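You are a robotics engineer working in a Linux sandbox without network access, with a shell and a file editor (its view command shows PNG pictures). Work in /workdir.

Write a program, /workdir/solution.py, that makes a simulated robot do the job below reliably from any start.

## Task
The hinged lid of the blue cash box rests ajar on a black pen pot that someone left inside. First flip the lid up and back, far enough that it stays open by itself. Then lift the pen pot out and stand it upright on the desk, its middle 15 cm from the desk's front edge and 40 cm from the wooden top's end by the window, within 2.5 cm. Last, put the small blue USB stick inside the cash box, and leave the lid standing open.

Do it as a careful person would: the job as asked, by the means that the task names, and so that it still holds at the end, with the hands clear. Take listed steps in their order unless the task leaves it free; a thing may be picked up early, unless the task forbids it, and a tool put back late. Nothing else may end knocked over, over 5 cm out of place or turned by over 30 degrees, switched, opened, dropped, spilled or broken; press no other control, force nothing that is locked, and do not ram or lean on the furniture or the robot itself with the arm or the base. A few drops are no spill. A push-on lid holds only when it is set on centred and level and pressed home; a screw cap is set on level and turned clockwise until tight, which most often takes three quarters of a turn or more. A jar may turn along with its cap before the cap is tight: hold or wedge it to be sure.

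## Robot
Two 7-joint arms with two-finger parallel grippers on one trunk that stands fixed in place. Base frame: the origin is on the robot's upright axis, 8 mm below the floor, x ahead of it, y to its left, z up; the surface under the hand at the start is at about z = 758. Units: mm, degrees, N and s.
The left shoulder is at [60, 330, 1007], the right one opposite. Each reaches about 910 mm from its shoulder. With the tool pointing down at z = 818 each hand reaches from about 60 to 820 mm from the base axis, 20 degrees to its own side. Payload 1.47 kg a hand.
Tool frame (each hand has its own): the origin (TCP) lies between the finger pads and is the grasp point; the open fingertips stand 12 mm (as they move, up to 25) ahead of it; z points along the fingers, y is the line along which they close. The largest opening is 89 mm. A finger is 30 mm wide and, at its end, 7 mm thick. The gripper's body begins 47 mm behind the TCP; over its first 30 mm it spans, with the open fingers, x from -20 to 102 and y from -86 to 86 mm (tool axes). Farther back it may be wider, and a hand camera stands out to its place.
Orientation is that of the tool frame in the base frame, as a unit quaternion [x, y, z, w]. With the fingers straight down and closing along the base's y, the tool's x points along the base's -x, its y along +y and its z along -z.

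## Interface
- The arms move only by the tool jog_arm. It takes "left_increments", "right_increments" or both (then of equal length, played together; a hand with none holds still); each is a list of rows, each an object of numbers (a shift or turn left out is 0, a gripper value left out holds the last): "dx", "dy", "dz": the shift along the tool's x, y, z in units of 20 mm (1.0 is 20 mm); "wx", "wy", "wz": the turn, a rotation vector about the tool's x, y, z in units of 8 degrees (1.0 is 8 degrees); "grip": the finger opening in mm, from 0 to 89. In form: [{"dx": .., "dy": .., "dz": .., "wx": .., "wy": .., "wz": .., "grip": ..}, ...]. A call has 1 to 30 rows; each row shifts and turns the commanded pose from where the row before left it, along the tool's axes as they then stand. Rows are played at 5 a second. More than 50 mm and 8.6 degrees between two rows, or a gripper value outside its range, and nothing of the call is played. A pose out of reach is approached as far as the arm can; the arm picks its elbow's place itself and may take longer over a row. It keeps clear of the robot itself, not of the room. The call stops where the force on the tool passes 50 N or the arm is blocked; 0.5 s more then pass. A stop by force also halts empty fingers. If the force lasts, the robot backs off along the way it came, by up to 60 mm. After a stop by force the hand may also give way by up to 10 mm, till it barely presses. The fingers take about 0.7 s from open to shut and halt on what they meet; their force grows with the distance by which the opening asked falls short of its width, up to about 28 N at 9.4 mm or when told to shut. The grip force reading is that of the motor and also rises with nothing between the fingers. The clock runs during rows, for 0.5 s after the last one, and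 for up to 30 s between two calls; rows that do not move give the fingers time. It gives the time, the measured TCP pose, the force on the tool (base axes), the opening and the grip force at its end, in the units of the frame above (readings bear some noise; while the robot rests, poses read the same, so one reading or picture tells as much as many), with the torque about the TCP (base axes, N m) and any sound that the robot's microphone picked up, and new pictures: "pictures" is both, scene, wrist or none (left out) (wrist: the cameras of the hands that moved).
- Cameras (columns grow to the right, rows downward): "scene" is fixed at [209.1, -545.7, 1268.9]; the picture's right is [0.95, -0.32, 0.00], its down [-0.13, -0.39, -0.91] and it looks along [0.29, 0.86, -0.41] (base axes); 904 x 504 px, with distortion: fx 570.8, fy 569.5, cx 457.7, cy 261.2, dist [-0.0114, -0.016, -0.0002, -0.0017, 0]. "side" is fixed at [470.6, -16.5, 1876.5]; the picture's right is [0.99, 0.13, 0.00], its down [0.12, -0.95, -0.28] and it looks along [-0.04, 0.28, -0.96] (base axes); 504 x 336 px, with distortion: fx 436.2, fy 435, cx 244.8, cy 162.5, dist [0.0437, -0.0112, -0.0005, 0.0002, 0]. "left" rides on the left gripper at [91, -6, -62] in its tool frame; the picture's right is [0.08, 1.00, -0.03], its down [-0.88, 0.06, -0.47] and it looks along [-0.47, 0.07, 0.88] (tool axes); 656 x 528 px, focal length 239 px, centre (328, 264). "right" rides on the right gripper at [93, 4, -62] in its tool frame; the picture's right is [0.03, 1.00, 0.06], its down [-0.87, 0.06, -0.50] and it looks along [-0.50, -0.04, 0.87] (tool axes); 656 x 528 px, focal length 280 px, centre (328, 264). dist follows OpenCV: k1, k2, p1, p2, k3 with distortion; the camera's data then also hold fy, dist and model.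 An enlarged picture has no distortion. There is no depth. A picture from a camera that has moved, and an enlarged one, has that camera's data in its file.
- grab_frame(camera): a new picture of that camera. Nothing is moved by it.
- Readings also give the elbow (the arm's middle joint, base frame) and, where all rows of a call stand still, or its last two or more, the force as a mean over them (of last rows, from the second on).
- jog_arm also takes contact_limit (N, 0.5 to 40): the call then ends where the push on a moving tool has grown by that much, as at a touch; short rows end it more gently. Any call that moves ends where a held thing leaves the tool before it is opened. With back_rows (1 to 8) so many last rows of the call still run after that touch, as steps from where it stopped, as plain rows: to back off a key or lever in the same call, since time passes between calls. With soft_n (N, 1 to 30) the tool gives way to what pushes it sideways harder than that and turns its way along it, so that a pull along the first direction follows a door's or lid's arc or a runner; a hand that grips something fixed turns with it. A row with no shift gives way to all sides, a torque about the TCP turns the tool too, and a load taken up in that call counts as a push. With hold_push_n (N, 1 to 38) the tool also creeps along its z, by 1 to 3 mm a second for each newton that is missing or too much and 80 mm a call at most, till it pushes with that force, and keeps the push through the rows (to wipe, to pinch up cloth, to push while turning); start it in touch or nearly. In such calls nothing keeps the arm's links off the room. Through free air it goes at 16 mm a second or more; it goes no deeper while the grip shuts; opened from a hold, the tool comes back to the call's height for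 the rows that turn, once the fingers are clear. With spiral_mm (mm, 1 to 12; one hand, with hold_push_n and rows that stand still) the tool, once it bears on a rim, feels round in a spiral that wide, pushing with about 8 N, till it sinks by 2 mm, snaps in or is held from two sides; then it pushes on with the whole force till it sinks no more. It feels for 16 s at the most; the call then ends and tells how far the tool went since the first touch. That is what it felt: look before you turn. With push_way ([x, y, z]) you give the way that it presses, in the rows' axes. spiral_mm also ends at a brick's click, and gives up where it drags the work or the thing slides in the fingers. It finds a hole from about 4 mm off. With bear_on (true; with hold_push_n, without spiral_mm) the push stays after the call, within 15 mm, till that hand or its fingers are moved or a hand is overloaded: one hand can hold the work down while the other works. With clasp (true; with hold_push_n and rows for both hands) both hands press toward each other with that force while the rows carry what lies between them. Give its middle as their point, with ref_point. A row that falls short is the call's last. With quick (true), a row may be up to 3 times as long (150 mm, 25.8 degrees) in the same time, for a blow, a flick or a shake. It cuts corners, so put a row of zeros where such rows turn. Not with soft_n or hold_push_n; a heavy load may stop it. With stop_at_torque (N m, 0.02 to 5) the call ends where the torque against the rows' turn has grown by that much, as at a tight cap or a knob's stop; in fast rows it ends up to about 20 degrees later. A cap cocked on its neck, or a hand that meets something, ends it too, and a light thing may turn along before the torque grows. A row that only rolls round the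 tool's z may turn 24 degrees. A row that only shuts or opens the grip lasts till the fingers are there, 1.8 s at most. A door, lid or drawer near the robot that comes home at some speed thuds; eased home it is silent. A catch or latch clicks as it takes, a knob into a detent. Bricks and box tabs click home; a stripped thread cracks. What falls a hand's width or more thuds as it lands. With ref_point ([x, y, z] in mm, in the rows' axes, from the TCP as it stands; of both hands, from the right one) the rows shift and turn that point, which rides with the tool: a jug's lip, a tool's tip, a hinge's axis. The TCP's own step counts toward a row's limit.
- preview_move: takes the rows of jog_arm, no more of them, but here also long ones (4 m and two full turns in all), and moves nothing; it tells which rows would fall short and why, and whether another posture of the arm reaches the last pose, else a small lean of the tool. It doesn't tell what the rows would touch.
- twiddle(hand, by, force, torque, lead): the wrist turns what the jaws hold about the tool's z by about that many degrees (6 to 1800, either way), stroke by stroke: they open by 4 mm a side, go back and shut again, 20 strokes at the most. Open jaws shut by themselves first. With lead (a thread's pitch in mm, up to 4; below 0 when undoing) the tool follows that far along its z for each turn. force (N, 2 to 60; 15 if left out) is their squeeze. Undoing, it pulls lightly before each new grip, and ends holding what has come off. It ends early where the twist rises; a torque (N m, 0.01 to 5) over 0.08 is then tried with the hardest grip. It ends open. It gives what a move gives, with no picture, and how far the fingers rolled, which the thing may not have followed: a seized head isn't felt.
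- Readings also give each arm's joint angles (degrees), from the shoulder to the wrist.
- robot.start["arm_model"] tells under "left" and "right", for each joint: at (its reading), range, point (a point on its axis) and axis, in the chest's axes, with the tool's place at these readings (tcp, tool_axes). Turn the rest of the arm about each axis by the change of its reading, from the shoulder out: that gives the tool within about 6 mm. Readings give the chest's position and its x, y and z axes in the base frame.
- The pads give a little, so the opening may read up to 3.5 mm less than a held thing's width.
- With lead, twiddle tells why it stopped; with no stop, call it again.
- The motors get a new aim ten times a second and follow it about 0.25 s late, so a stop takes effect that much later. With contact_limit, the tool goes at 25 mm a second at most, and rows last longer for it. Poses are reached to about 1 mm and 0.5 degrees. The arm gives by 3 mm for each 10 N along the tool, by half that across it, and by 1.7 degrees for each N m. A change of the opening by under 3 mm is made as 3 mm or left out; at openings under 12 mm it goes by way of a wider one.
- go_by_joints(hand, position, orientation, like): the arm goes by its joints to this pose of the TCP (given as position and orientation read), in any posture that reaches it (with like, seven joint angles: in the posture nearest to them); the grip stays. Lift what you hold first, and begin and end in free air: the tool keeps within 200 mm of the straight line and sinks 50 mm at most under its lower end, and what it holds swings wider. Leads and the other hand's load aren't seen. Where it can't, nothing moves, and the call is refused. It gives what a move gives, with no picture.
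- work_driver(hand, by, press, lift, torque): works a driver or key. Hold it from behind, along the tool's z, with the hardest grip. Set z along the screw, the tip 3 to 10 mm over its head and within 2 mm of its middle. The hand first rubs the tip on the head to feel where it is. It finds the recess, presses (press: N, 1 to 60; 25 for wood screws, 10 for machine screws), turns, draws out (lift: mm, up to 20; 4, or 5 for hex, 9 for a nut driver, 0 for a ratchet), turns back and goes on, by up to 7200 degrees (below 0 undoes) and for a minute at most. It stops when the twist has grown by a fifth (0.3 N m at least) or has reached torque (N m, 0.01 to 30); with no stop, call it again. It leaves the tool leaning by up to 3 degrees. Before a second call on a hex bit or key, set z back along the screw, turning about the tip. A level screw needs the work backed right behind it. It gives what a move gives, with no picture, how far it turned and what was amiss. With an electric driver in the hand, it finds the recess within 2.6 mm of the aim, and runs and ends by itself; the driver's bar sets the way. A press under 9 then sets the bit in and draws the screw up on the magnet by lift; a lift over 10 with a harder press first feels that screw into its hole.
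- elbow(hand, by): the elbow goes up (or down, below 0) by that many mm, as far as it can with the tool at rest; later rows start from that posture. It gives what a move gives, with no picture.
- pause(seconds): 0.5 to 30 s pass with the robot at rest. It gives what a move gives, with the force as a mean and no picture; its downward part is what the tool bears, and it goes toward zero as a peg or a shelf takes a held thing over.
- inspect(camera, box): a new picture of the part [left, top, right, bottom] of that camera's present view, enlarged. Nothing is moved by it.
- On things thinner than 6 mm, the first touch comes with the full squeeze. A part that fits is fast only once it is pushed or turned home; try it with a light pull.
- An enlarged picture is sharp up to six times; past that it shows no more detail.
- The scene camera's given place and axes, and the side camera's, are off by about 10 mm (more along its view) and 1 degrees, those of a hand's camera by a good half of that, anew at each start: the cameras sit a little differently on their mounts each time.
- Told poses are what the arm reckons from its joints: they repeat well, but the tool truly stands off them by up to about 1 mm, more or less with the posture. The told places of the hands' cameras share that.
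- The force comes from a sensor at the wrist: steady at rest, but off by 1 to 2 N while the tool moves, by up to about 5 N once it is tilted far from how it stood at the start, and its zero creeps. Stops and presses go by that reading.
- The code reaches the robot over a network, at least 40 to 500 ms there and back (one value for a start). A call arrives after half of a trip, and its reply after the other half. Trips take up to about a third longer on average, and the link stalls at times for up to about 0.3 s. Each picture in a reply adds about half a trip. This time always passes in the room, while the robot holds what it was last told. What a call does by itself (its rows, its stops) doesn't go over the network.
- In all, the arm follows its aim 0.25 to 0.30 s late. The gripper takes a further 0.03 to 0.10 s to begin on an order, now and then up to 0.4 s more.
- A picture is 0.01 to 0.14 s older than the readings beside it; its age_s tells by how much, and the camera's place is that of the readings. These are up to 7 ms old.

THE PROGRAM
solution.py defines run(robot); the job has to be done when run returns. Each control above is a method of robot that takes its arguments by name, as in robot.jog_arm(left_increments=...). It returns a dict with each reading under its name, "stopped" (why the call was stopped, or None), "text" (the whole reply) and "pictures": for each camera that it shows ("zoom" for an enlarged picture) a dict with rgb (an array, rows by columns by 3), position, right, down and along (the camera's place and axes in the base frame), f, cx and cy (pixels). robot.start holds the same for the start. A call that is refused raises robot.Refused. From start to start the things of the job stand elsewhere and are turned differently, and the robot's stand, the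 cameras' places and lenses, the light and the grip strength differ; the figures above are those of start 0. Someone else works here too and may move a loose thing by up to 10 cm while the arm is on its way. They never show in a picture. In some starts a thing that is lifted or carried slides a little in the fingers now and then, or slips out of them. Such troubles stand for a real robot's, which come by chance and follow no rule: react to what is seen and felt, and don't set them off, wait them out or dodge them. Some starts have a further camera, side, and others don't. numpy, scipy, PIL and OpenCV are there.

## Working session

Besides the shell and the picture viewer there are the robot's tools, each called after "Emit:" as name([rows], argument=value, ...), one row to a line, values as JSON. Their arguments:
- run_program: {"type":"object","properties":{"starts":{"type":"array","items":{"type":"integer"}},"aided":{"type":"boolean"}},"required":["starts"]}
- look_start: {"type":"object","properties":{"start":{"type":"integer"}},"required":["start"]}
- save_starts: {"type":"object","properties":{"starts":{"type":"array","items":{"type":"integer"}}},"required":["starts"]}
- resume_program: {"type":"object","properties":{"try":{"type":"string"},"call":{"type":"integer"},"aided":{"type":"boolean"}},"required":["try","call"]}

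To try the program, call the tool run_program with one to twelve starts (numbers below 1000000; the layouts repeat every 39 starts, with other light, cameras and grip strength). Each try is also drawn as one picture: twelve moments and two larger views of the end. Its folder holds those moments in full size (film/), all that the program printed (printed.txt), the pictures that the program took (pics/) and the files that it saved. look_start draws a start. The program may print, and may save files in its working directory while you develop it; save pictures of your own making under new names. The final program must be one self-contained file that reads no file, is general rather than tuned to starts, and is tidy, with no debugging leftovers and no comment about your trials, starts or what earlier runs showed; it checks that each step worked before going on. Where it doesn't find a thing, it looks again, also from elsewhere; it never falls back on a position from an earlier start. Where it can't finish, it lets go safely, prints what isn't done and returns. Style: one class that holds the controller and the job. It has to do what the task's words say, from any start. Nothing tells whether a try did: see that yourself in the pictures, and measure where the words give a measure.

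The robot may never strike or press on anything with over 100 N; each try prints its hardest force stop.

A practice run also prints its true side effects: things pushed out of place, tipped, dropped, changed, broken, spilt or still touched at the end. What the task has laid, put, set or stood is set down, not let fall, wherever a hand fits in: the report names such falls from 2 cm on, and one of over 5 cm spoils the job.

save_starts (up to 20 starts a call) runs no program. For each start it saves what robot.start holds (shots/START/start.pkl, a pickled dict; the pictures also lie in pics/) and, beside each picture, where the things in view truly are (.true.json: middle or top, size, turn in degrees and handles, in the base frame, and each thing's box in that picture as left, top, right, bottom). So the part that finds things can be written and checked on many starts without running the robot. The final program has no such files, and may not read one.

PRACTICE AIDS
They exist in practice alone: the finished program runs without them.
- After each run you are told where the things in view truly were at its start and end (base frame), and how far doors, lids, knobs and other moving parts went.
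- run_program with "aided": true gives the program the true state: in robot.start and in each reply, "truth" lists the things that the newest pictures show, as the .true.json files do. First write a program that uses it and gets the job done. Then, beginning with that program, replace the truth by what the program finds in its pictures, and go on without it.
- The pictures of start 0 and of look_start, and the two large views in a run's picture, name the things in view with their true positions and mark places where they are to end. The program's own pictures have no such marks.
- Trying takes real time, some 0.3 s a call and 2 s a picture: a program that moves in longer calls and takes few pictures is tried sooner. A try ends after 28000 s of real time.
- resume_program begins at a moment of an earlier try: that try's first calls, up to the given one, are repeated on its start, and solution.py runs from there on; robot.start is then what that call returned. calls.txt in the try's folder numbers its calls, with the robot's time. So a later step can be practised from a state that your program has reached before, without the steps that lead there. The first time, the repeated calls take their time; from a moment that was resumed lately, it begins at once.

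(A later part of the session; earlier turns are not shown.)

```bash
cd /workdir && wc solution.py && cat solution.py | head -420
```

```text
 1081  6514 58827 solution.py
"""Open the cash box, stand the pen pot on the desk and lay the USB stick in the box.

Lengths are in mm and angles in degrees, in the robot's base frame. A tool pose is the array
[x, y, z, yaw, lean x, lean y]: fingers down, turned by yaw, then leant by a level rotation vector.
The box's frame lies on the desk under the middle of its hinge, with x towards its back.
"""

import contextlib
import itertools
from types import SimpleNamespace

import cv2
import numpy as np
from scipy.optimize import least_squares
from scipy.spatial.transform import Rotation

# The task.
GOAL_FROM_FRONT, GOAL_FROM_END = 150, 400
GOAL_AIM, GOAL_LIMIT = 12, 22
ROUGH_DESK_Z = 755
ATTEMPTS = 7

# The robot.
SIDE = {"left": 1, "right": -1}
POT_HAND = "left"  # the one on the window's side
SHOULDER = (60, 330)
ROW_KEYS = ("dx", "dy", "dz", "wx", "wy", "wz")
ROWS_PER_CALL = 30
FREE_STEP, CARRY_STEP, TOUCH_STEP = 35, 22, 2  # mm a row
TOUCH_FORCE, GUARD_FORCE = 4, 12
FULLY_OPEN = 89
TRAVEL_HEIGHT = 280  # of the TCP over the desk; clears the open lid
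FINGER_PROFILE = ((0, 15, 35, 45, 52, 60), (7, 9, 13, 22, 30, 35))  # height over tip, thickness
HAND_BLOCKS = (((-40, 40), (-56, 56), (-200, -60)),  # body, camera and rear housing, in tool axes
               ((40, 112), (-24, 24), (-140, -44)),
               ((-76, -40), (-24, 24), (-170, -100)))

# The shapes of the things; their places and sizes are measured.
BOX_DEPTH, BOX_HALF_WIDTH, BOX_WALL, BOX_TAPER, BOX_FLOOR = 168, 124, 52, 6.5, 4
HINGE_HEIGHT, LID_SKIRT, LID_TOP, LID_INSET = 54, 20, 27, 9
LID_BLOCK = ((-BOX_DEPTH - 10, -BOX_HALF_WIDTH - 3, -3), (3, BOX_HALF_WIDTH + 3, LID_TOP))
LOCK_BLOCK = ((-BOX_DEPTH - 42, -8, 18), (-BOX_DEPTH + 14, 8, 48))  # with its key
LID_STAYS_OPEN, LID_RELEASE = 92, 102
STICK_LENGTH, STICK_WIDTH, STICK_HEIGHT = 58, 18, 9
BESIDE_BOX = 215  # from the box's middle; farther out, the hand and its load pass the walls freely


def rotation(axis, angle):
    return Rotation.from_euler(axis, angle, degrees=True).as_matrix()


def line_angle(first, second):
    """The angle between two lines with these headings."""
    return abs((first - second + 90) % 180 - 90)


def make_pose(point, yaw, lean=(0, 0)):
    return np.r_[point, yaw, lean[:2]].astype(float)


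def leant_pose(point, yaw, roll, pitch):
    """A pose that is rolled along the fingers' closing line and pitched across it."""
    return make_pose(point, yaw, rotation("z", yaw) @ [roll, pitch, 0])


def shifted(pose, shift):
    return pose + np.r_[shift, 0, 0, 0]


def at_height(pose, z):
    return np.r_[pose[:2], z, pose[3:]]


def tool_axes(pose):
    lean = Rotation.from_rotvec(np.r_[pose[4:], 0], degrees=True).as_matrix()
    return lean @ rotation("z", pose[3]) @ np.diag([-1, 1, -1])


def backed(pose, distance):
    """The pose drawn back along the tool."""
    return shifted(pose, -distance * tool_axes(pose)[:, 2])


def filled_in(poses):
    return np.vstack([np.linspace(before, after, 6) for before, after in zip(poses, poses[1:])])


def lattice(*ranges):
    """All combinations of the given coordinates, with the coordinates along the last axis."""
    return np.stack(np.meshgrid(*ranges, indexing="ij"), -1).astype(float)


def mean_of_seen(layers):
    """The mean over the layers that are not NaN at each place."""
    count = np.isfinite(layers).sum(0)
    return np.where(count > 0, np.nansum(layers, 0) / np.maximum(count, 1), np.nan)


class CashBoxJob:
    """The controller and the job. A step that cannot be finished raises RuntimeError."""

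    def __init__(self, robot):
        self.robot = robot
        self.state = robot.start
        self.mounts = {hand: np.zeros(6) for hand in SIDE}  # corrections of the hands' cameras
        self.desk_z = ROUGH_DESK_Z
        self.desk_corner = None  # where the front edge meets the window end
        self.desk_axes = None
        self.box = None  # hinge x, hinge y, yaw, lid angle, scale
        self.pot = None
        self.stick = None
        self.loaded_hand = None

    # ---------------------------------------------------------------- the job

    def run(self):
        steps = [("find the cash box and the desk's edges", self.survey),
                 ("open the lid", self.open_lid),
                 ("stand the pen pot on its place", self.move_pot),
                 ("put the USB stick into the box", self.stow_stick),
                 ("confirm that everything stayed in place", self.confirm)]
        try:
            while steps:
                steps[0][1]()
                steps.pop(0)
            print("Done: the lid stands open, the pen pot is on its place, the stick is in the box.")
        except Exception as problem:
            print(f"Not done: {'; '.join(name for name, _ in steps)}. Reason: {problem}")
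            self.let_go()

    def survey(self):
        """Look at the desk from several sides, calibrate the cameras and measure the scene."""
        views = [self.make_view(hand, self.robot.start) for hand in SIDE]
        middle = self.rough_box_place(views)
        for hand, y in (("right", -200), ("left", 200), ("right", -450), ("left", 450)):
            if middle is None:
                views.append(self.look_from(hand, (380, y), 350, 40))
                middle = self.rough_box_place(views[-1:])
        if middle is None:
            raise RuntimeError("the cash box is nowhere to be seen")
        for hand, offset, height, yaw, lean in (("right", (-60, -160), 280, 25, (0, 0)),
                                                ("right", (0, -260), 230, 35, (0, -15)),
                                                ("right", (40, -330), 280, 165, (0, -22)),
                                                ("right", (30, -260), 300, 90, (20, 0)),
                                                ("left", (-40, 40), 280, 25, (0, 0)),
                                                ("left", (0, 0), 300, 90, (-22, 0)),
                                                ("left", (0, 60), 280, 175, (0, -22)),
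                                                ("left", (0, 460), 280, 90, (0, 0))):
            views.append(self.look_from(hand, middle + offset, height, yaw, lean))
        self.calibrate(views)
        self.locate_box(views)
        self.locate_desk(views)
        self.stick = self.detect_stick(views)

    def open_lid(self):
        """The arm farther from the box does this: the nearer one cannot fold up enough."""
        hand = "left" if self.from_box([-BOX_DEPTH, 0, 0])[1] < 0 else "right"
        for offset in (82, 68, -82, 95):
            if self.box[3] < LID_STAYS_OPEN:
                self.swing_lid(hand, SIDE[hand] * offset)
                self.locate_box(self.look_around(hand, self.box_middle()))
        if self.box[3] < LID_STAYS_OPEN:
            raise RuntimeError("the lid does not stay open")

    def fork_pose(self, hand, offset, angle, opening, gap=0, depth=20):
        """The pose with the lower finger gap under the lid's front edge and depth past it."""
        pitch = np.interp(angle, (10, 105), (35, 82))
        yaw = self.box[2]
        edge = self.from_box(rotation("y", angle) @ [-BOX_DEPTH, offset, 0] + [0, 0, HINGE_HEIGHT])
        reach = [depth - self.tip_length(opening), 0, opening / 2 - gap]
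        return make_pose(edge + rotation("z", yaw) @ rotation("y", pitch) @ reach,
                         yaw + SIDE[hand] * 90, rotation("z", yaw) @ [0, pitch - 90, 0])

    def swing_lid(self, hand, offset):
        """Take the lid's edge loosely between the fingers: one lifts it, the other eases it back."""
        ajar, wide, narrow = self.box[3], 60, 46
        gap = np.clip(0.45 * BOX_DEPTH * np.radians(ajar) - 4.5, 2, 10)
        ready = self.fork_pose(hand, offset, ajar, wide, gap, depth=-25)
        inserted = self.fork_pose(hand, offset, ajar, wide, gap)
        above = make_pose(self.from_box([-BOX_DEPTH - 60, offset, 220]), ready[3], ready[4:] / 2)
        arc = [self.fork_pose(hand, offset, angle, narrow)
               for angle in np.linspace(ajar + 2, LID_RELEASE, 28)]
        self.travel(hand, above, grip=wide)
        if not self.reachable(hand, [ready, inserted, *arc[::3]]):
            return
        if self.move(hand, [ready], CARRY_STEP) and self.move(hand, [inserted], limit=TOUCH_FORCE + 2):
            if self.move(hand, arc, grip=narrow, limit=GUARD_FORCE):
                self.set_grip(hand, wide)
                self.set_grip(hand, FULLY_OPEN)
                self.move(hand, [backed(arc[-1], 50)], limit=GUARD_FORCE)
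                return
            reached = np.argmin(np.linalg.norm(np.array(arc) - self.pose(hand), axis=1))
            self.move(hand, arc[reached::-1], limit=2 * GUARD_FORCE)
            self.move(hand, [inserted], grip=wide, limit=GUARD_FORCE)
        self.move(hand, [ready], limit=GUARD_FORCE)
        self.move(hand, [above], CARRY_STEP)

    def move_pot(self):
        """Take the pot from wherever it is until it has been set down on its place."""
        near, stood = self.box_middle(), False
        for _ in range(ATTEMPTS):
            self.locate_pot(near)
            if stood and self.pot_error() < GOAL_AIM:
                return
            grasp = self.plan_moving_pot() if self.pot.standing else self.plan_righting_pot()
            stood = self.grip_pot(grasp) and self.carry(POT_HAND, grasp.way)
            near = self.goal() if stood else self.pose(POT_HAND)[:2]
        self.locate_pot(near)
        if self.pot_error() > GOAL_LIMIT:
            raise RuntimeError("the pen pot could not be stood on its place")

    def grip_pot(self, grasp):
        above = backed(grasp.pose, 65)
        self.travel(POT_HAND, above, grip=grasp.opening)
        if self.move(POT_HAND, [grasp.pose], limit=TOUCH_FORCE + 2):
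            if self.shut(POT_HAND):
                return True
            self.set_grip(POT_HAND, grasp.opening)
        self.move(POT_HAND, [above], CARRY_STEP)
        return False

    def stow_stick(self):
        """Take the stick from wherever it lies until it is laid in the box, the same side up."""
        self.locate_stick(self.stick.place if self.stick else self.turning_place())
        label_was_up, has_fallen, laid = self.stick.label_up, False, False
        turns_left, blocked = 6, set()
        for _ in range(2 * ATTEMPTS):
            hand, plan = self.hand_for(self.stick.place), None
            if has_fallen and label_was_up and not self.stick.label_up and turns_left:
                plan, turns_left = self.plan_turning_over(hand, blocked), turns_left - 1
            if plan is None and not (laid and self.stick.inside):
                plan = self.plan_stowing(hand, blocked)
            if plan is None and self.stick.inside:
                return
            if plan is None:
                self.slide_stick(hand)
                blocked.clear()
            gripped = plan is not None and self.grip_stick(hand, plan, blocked)
            laid = gripped and self.carry(hand, plan.way)
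            has_fallen |= gripped and not laid
            self.locate_stick(self.pose(hand)[:2] if gripped else self.stick.place)
        if not self.stick.inside:
            raise RuntimeError("the USB stick could not be picked up and carried")

    def grip_stick(self, hand, grasp, blocked):
        """Feel for the surface with the fingertips, then shut them just above it."""
        self.travel(hand, backed(grasp.pose, 70), grip=grasp.opening)
        self.move(hand, [backed(grasp.pose, 8)], limit=TOUCH_FORCE + 2)
        self.touch_down(hand, shifted(grasp.pose, (0, 0, -5)))
        touched = self.pose(hand)[2]
        if touched < grasp.pose[2] + 5:
            growth = self.tip_depth(grasp.pose, grasp.width) - self.tip_depth(grasp.pose, grasp.opening)
            self.move(hand, [at_height(grasp.pose, touched + growth + 0.6)])
            if self.shut(hand):
                return True
        else:
            blocked.add(grasp.key)
        self.move(hand, [backed(grasp.pose, 70)], CARRY_STEP)
        return False

    def slide_stick(self, hand):
        """Where no grasp fits, press the shut fingertips on the stick and draw it from the box."""
        press, stroke = self.plan_sliding(hand)
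        self.travel(hand, backed(press, 70), grip=0)
        if self.move(hand, [backed(press, 10)], limit=TOUCH_FORCE + 2):
            self.touch_down(hand, shifted(press, (0, 0, -5)))
            if self.state["stopped"]:
                rows = self.rows(hand, [shifted(self.pose(hand), stroke)], 2 * TOUCH_STEP)
                self.play(hand, [{}, {}, *rows], hold_push_n=TOUCH_FORCE + 1)
        self.move(hand, [backed(self.pose(hand), 50)], CARRY_STEP / 2)

    def confirm(self):
        """A last look at all three results, with the hands clear of them."""
        views = self.look_around("right", self.box_middle())
        self.locate_box(views)
        stick = self.detect_stick(views)
        self.locate_pot(self.goal())
        if self.box[3] < LID_STAYS_OPEN:
            raise RuntimeError("the lid has fallen shut")
        if self.pot_error() > GOAL_LIMIT:
            self.move_pot()
        if stick and not stick.inside:
            self.stick = stick
            self.stow_stick()

    def let_go(self):
        """Set down whatever is held and draw both hands up."""
        try:
            if self.loaded_hand:
                self.set_down(self.loaded_hand, at_height(self.pose(self.loaded_hand), self.desk_z + 20))
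            for hand in SIDE:
                pose = self.pose(hand)
                if pose[2] < self.desk_z + TRAVEL_HEIGHT:
                    self.move(hand, [at_height(pose, self.desk_z + TRAVEL_HEIGHT)], limit=GUARD_FORCE)
        except self.robot.Refused as refusal:
            print(f"The hands could not be cleared: {refusal}")

    # ---------------------------------------------------------------- moving

    def pose(self, hand):
        """The measured pose, with the yaw counted the way round that the wrist can turn."""
        axes = Rotation.from_quat(self.state[f"{hand}_orientation"]).as_matrix()
        swing = np.cross((0, 0, -1), axes[:, 2])
        sine = np.linalg.norm(swing)
        lean = swing / max(sine, 1e-9) * np.degrees(np.arctan2(sine, -axes[2, 2]))
        closing = Rotation.from_rotvec(-lean, degrees=True).apply(axes[:, 1])
        yaw = np.degrees(np.arctan2(-closing[0], closing[1]))
        yaw = SIDE[hand] * ((SIDE[hand] * yaw + 20) % 360 - 20)
        return make_pose(self.state[f"{hand}_position"], yaw, lean)

    def rows(self, hand, poses, step, turn=8):
        way = [self.pose(hand)]
        for pose in poses:
            change = pose - way[-1]
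            angle = abs(change[3]) + np.linalg.norm(change[4:])
            count = int(np.ceil(max(np.linalg.norm(change[:3]) / step, angle / turn, 1)))
            way.extend(np.linspace(way[-1], pose, count + 1)[1:])
        rows = []
        for before, after in zip(way, way[1:]):
            axes = tool_axes(before)
            twist = Rotation.from_matrix(axes.T @ tool_axes(after)).as_rotvec(degrees=True)
            rows.append(dict(zip(ROW_KEYS, np.r_[(after - before)[:3] @ axes / 20, twist / 8].tolist())))
        return rows

    def play(self, hand, rows, **options):
        """Play the rows; tells whether they ran without a stop."""
        for first in range(0, len(rows), ROWS_PER_CALL):
            options[f"{hand}_increments"] = rows[first:first + ROWS_PER_CALL]
            self.state = self.robot.jog_arm(**options)
            if self.state["stopped"]:
                return False
        return True

    def move(self, hand, poses, step=FREE_STEP, grip=None, limit=None):
        """Go through the poses, stopping at a push of limit newtons. Tells whether it arrived."""
        rows = self.rows(hand, poses, step)
        if grip is not None:
            rows[0]["grip"] = float(grip)
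        if not self.play(hand, rows, **({"contact_limit": limit} if limit else {})):
            return False
        error = self.pose(hand) - poses[-1]
        return np.linalg.norm(error[:3]) < 6 and np.linalg.norm(error[3:]) < 3

    def reachable(self, hand, poses):
        rows = self.rows(hand, poses, step=150, turn=30)[:ROWS_PER_CALL]
        return "fall short" not in self.robot.preview_move(**{f"{hand}_increments": rows})["text"]

    def way_over(self, hand, pose):
        """The way to the pose that passes over everything on the desk."""
        safe = self.desk_z + TRAVEL_HEIGHT
        ends = (self.pose(hand), pose)
        return [at_height(end, safe) for end in ends if end[2] < safe - 2] + [pose]

    def travel(self, hand, pose, grip=None, exact=True):
        """Go to a pose in free air, after the other hand has made room."""
        other = "left" if hand == "right" else "right"
        room = max(380, 380 + SIDE[other] * pose[1])
        if SIDE[other] * self.pose(other)[1] < room - 30:
            rest = make_pose((400, SIDE[other] * room, self.desk_z + 340), SIDE[other] * 70)
            self.move(other, self.way_over(other, rest))
        self.move(hand, self.way_over(hand, pose))
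        if self.state["stopped"]:
            raise RuntimeError(f"the {hand} arm was stopped on its way: {self.state['stopped']}")
        if exact and not self.move(hand, [pose], grip=grip):
            raise RuntimeError(f"the {hand} arm does not reach {pose[:3].round()}")

    def unwind(self, hand):
        """Shoulder and upper arm twist against each other over many moves; turn them back."""
        pose = self.pose(hand)
        if abs(self.state[f"{hand}_joint angles"][2]) > 45 and pose[2] > self.desk_z + TRAVEL_HEIGHT - 10:
            heading = np.degrees(np.arctan2(SHOULDER[1] - SIDE[hand] * pose[1], pose[0] - SHOULDER[0]))
            posture = [heading, -15, 0, 115, 0, 80, heading + SIDE[hand] * pose[3] - 180]
            with contextlib.suppress(self.robot.Refused):
                self.state = self.robot.go_by_joints(
                    hand=hand, position=list(self.state[f"{hand}_position"]),
                    orientation=list(self.state[f"{hand}_orientation"]), like=[float(angle) for angle in posture])

    def set_grip(self, hand, opening):
        self.play(hand, [{"grip": float(min(opening, FULLY_OPEN))}, {}])

    def holds(self, hand):
        return self.state[f"{hand}_gripper_width"] > 1.5

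    def shut(self, hand):
        """Shut the fingers; tells whether they hold something."""
        self.set_grip(hand, 0)
        if self.holds(hand):
            self.loaded_hand = hand
        else:
            print(f"The {hand} hand has shut on nothing.")
        return self.holds(hand)

    def touch_down(self, hand, lowest):
        """Sink towards the pose until a touch; an early stop has to be confirmed by a second one."""
        previous = np.inf
        for _ in range(6):
            self.move(hand, [lowest], TOUCH_STEP, limit=TOUCH_FORCE - 1)
            height = self.pose(hand)[2]
            if height < lowest[2] + 10 or previous - height < 2:
                return
            previous = height

    def carry(self, hand, way):
        """Carry the held thing along the way and set it down. Tells whether it stayed in the hand."""
        if not self.move(hand, way[:-1], CARRY_STEP) and self.holds(hand):
            if not self.move(hand, way[-2:-1], limit=GUARD_FORCE) and self.holds(hand):
                raise RuntimeError(f"the way of the {hand} hand is blocked")
        return self.set_down(hand, shifted(way[-1], (0, 0, -7)))

    def set_down(self, hand, lowest):
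        """Lower the held thing until it bears, let go and rise. Tells whether it was still held."""
        if self.holds(hand):
            self.touch_down(hand, lowest)
        held = self.holds(hand)
        if not held:
            print(f"The load has slipped out of the {hand} hand.")
        self.set_grip(hand, self.state[f"{hand}_gripper_width"] + 20)
        self.loaded_hand = None
        self.move(hand, [shifted(self.pose(hand), (0, 0, 50))], CARRY_STEP / 2)
        return held
```

View /workdir/runs/037_start7836/film.png

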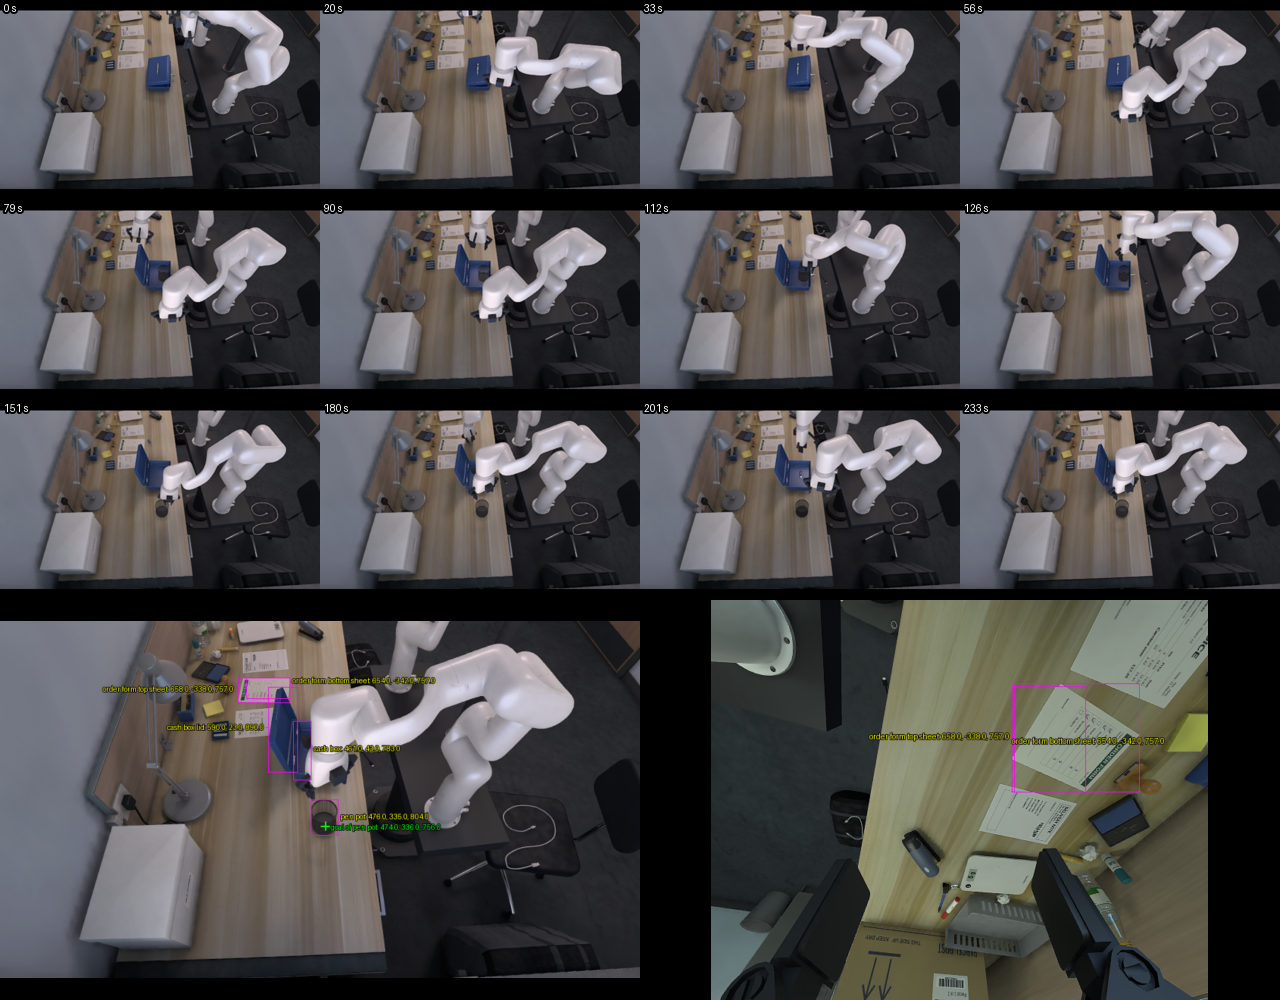

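View /workdir/runs/037_start7841/film.png

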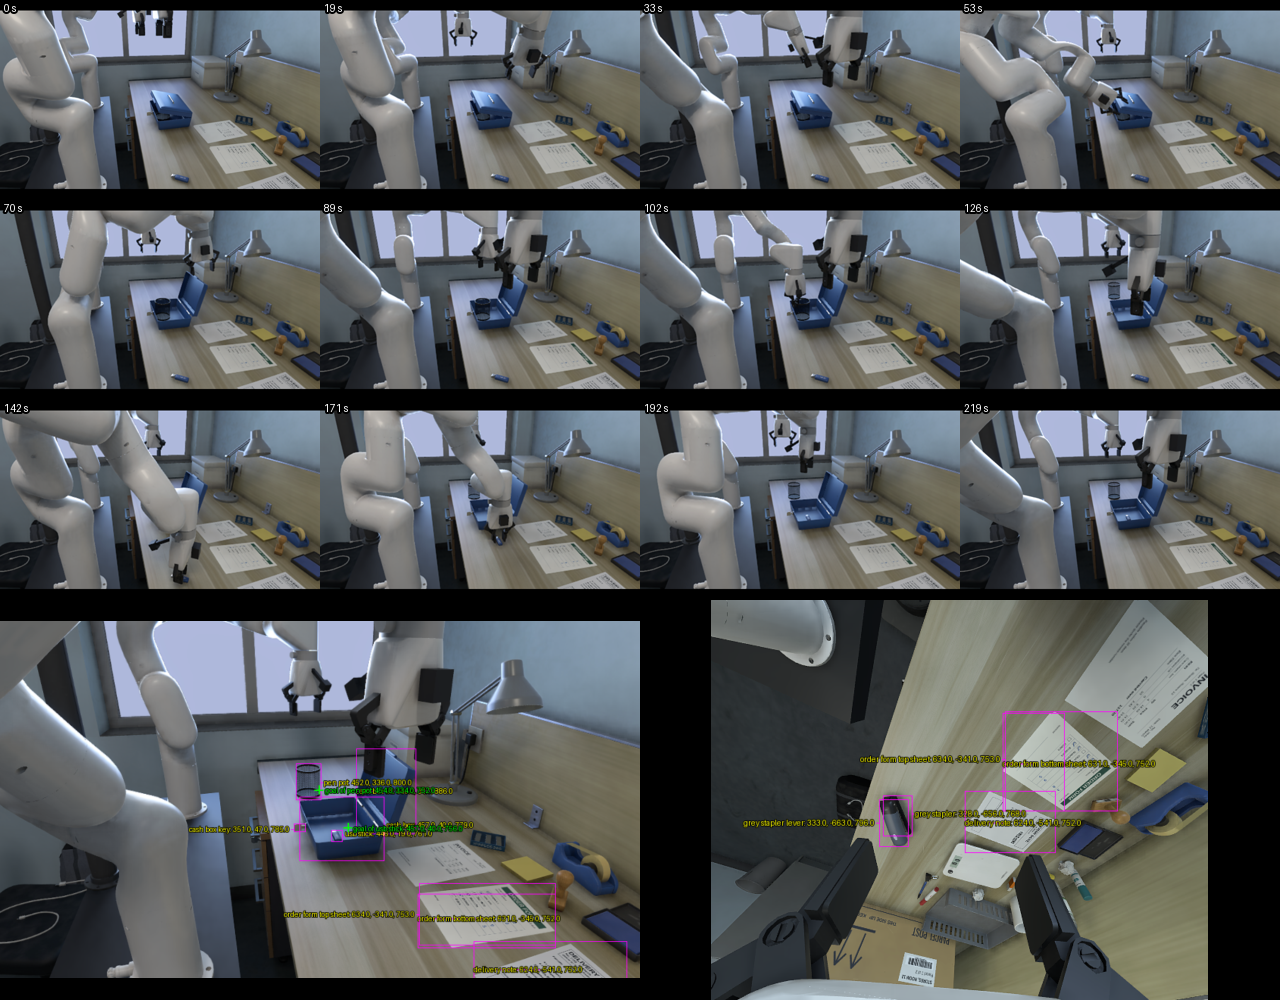

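```bash
cd /workdir && for d in runs/037_*; do echo "$d: $(cat $d/printed.txt | tr '\n' '|')"; cmp $d/solution.py solution.py; done; grep -n "open(\|import \|truth" solution.py
```

```text
runs/037_start7835: Done: the lid stands open, the pen pot is on its place, the stick is in the box.|
runs/037_start7836: The load has slipped out of the left hand.|Done: the lid stands open, the pen pot is on its place, the stick is in the box.|
runs/037_start7837: The left hand has shut on nothing.|Done: the lid stands open, the pen pot is on its place, the stick is in the box.|
runs/037_start7838: Done: the lid stands open, the pen pot is on its place, the stick is in the box.|
runs/037_start7839: Done: the lid stands open, the pen pot is on its place, the stick is in the box.|
runs/037_start7841: The load has slipped out of the right hand.|Done: the lid stands open, the pen pot is on its place, the stick is in the box.|
runs/037_start7843: Done: the lid stands open, the pen pot is on its place, the stick is in the box.|
runs/037_start7845: Done: the lid stands open, the pen pot is on its place, the stick is in the box.|
runs/037_start7847: The right hand has shut on nothing.|Done: the lid stands open, the pen pot is on its place, the stick is in the box.|
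runs/037_start7849: Done: the lid stands open, the pen pot is on its place, the stick is in the box.|
runs/037_start7851: Done: the lid stands open, the pen pot is on its place, the stick is in the box.|
runs/037_start7853: The right hand has shut on nothing.|Done: the lid stands open, the pen pot is on its place, the stick is in the box.|
8:import contextlib
9:import itertools
10:from types import SimpleNamespace
12:import cv2
13:import numpy as np
14:from scipy.optimize import least_squares
15:from scipy.spatial.transform import Rotation
```

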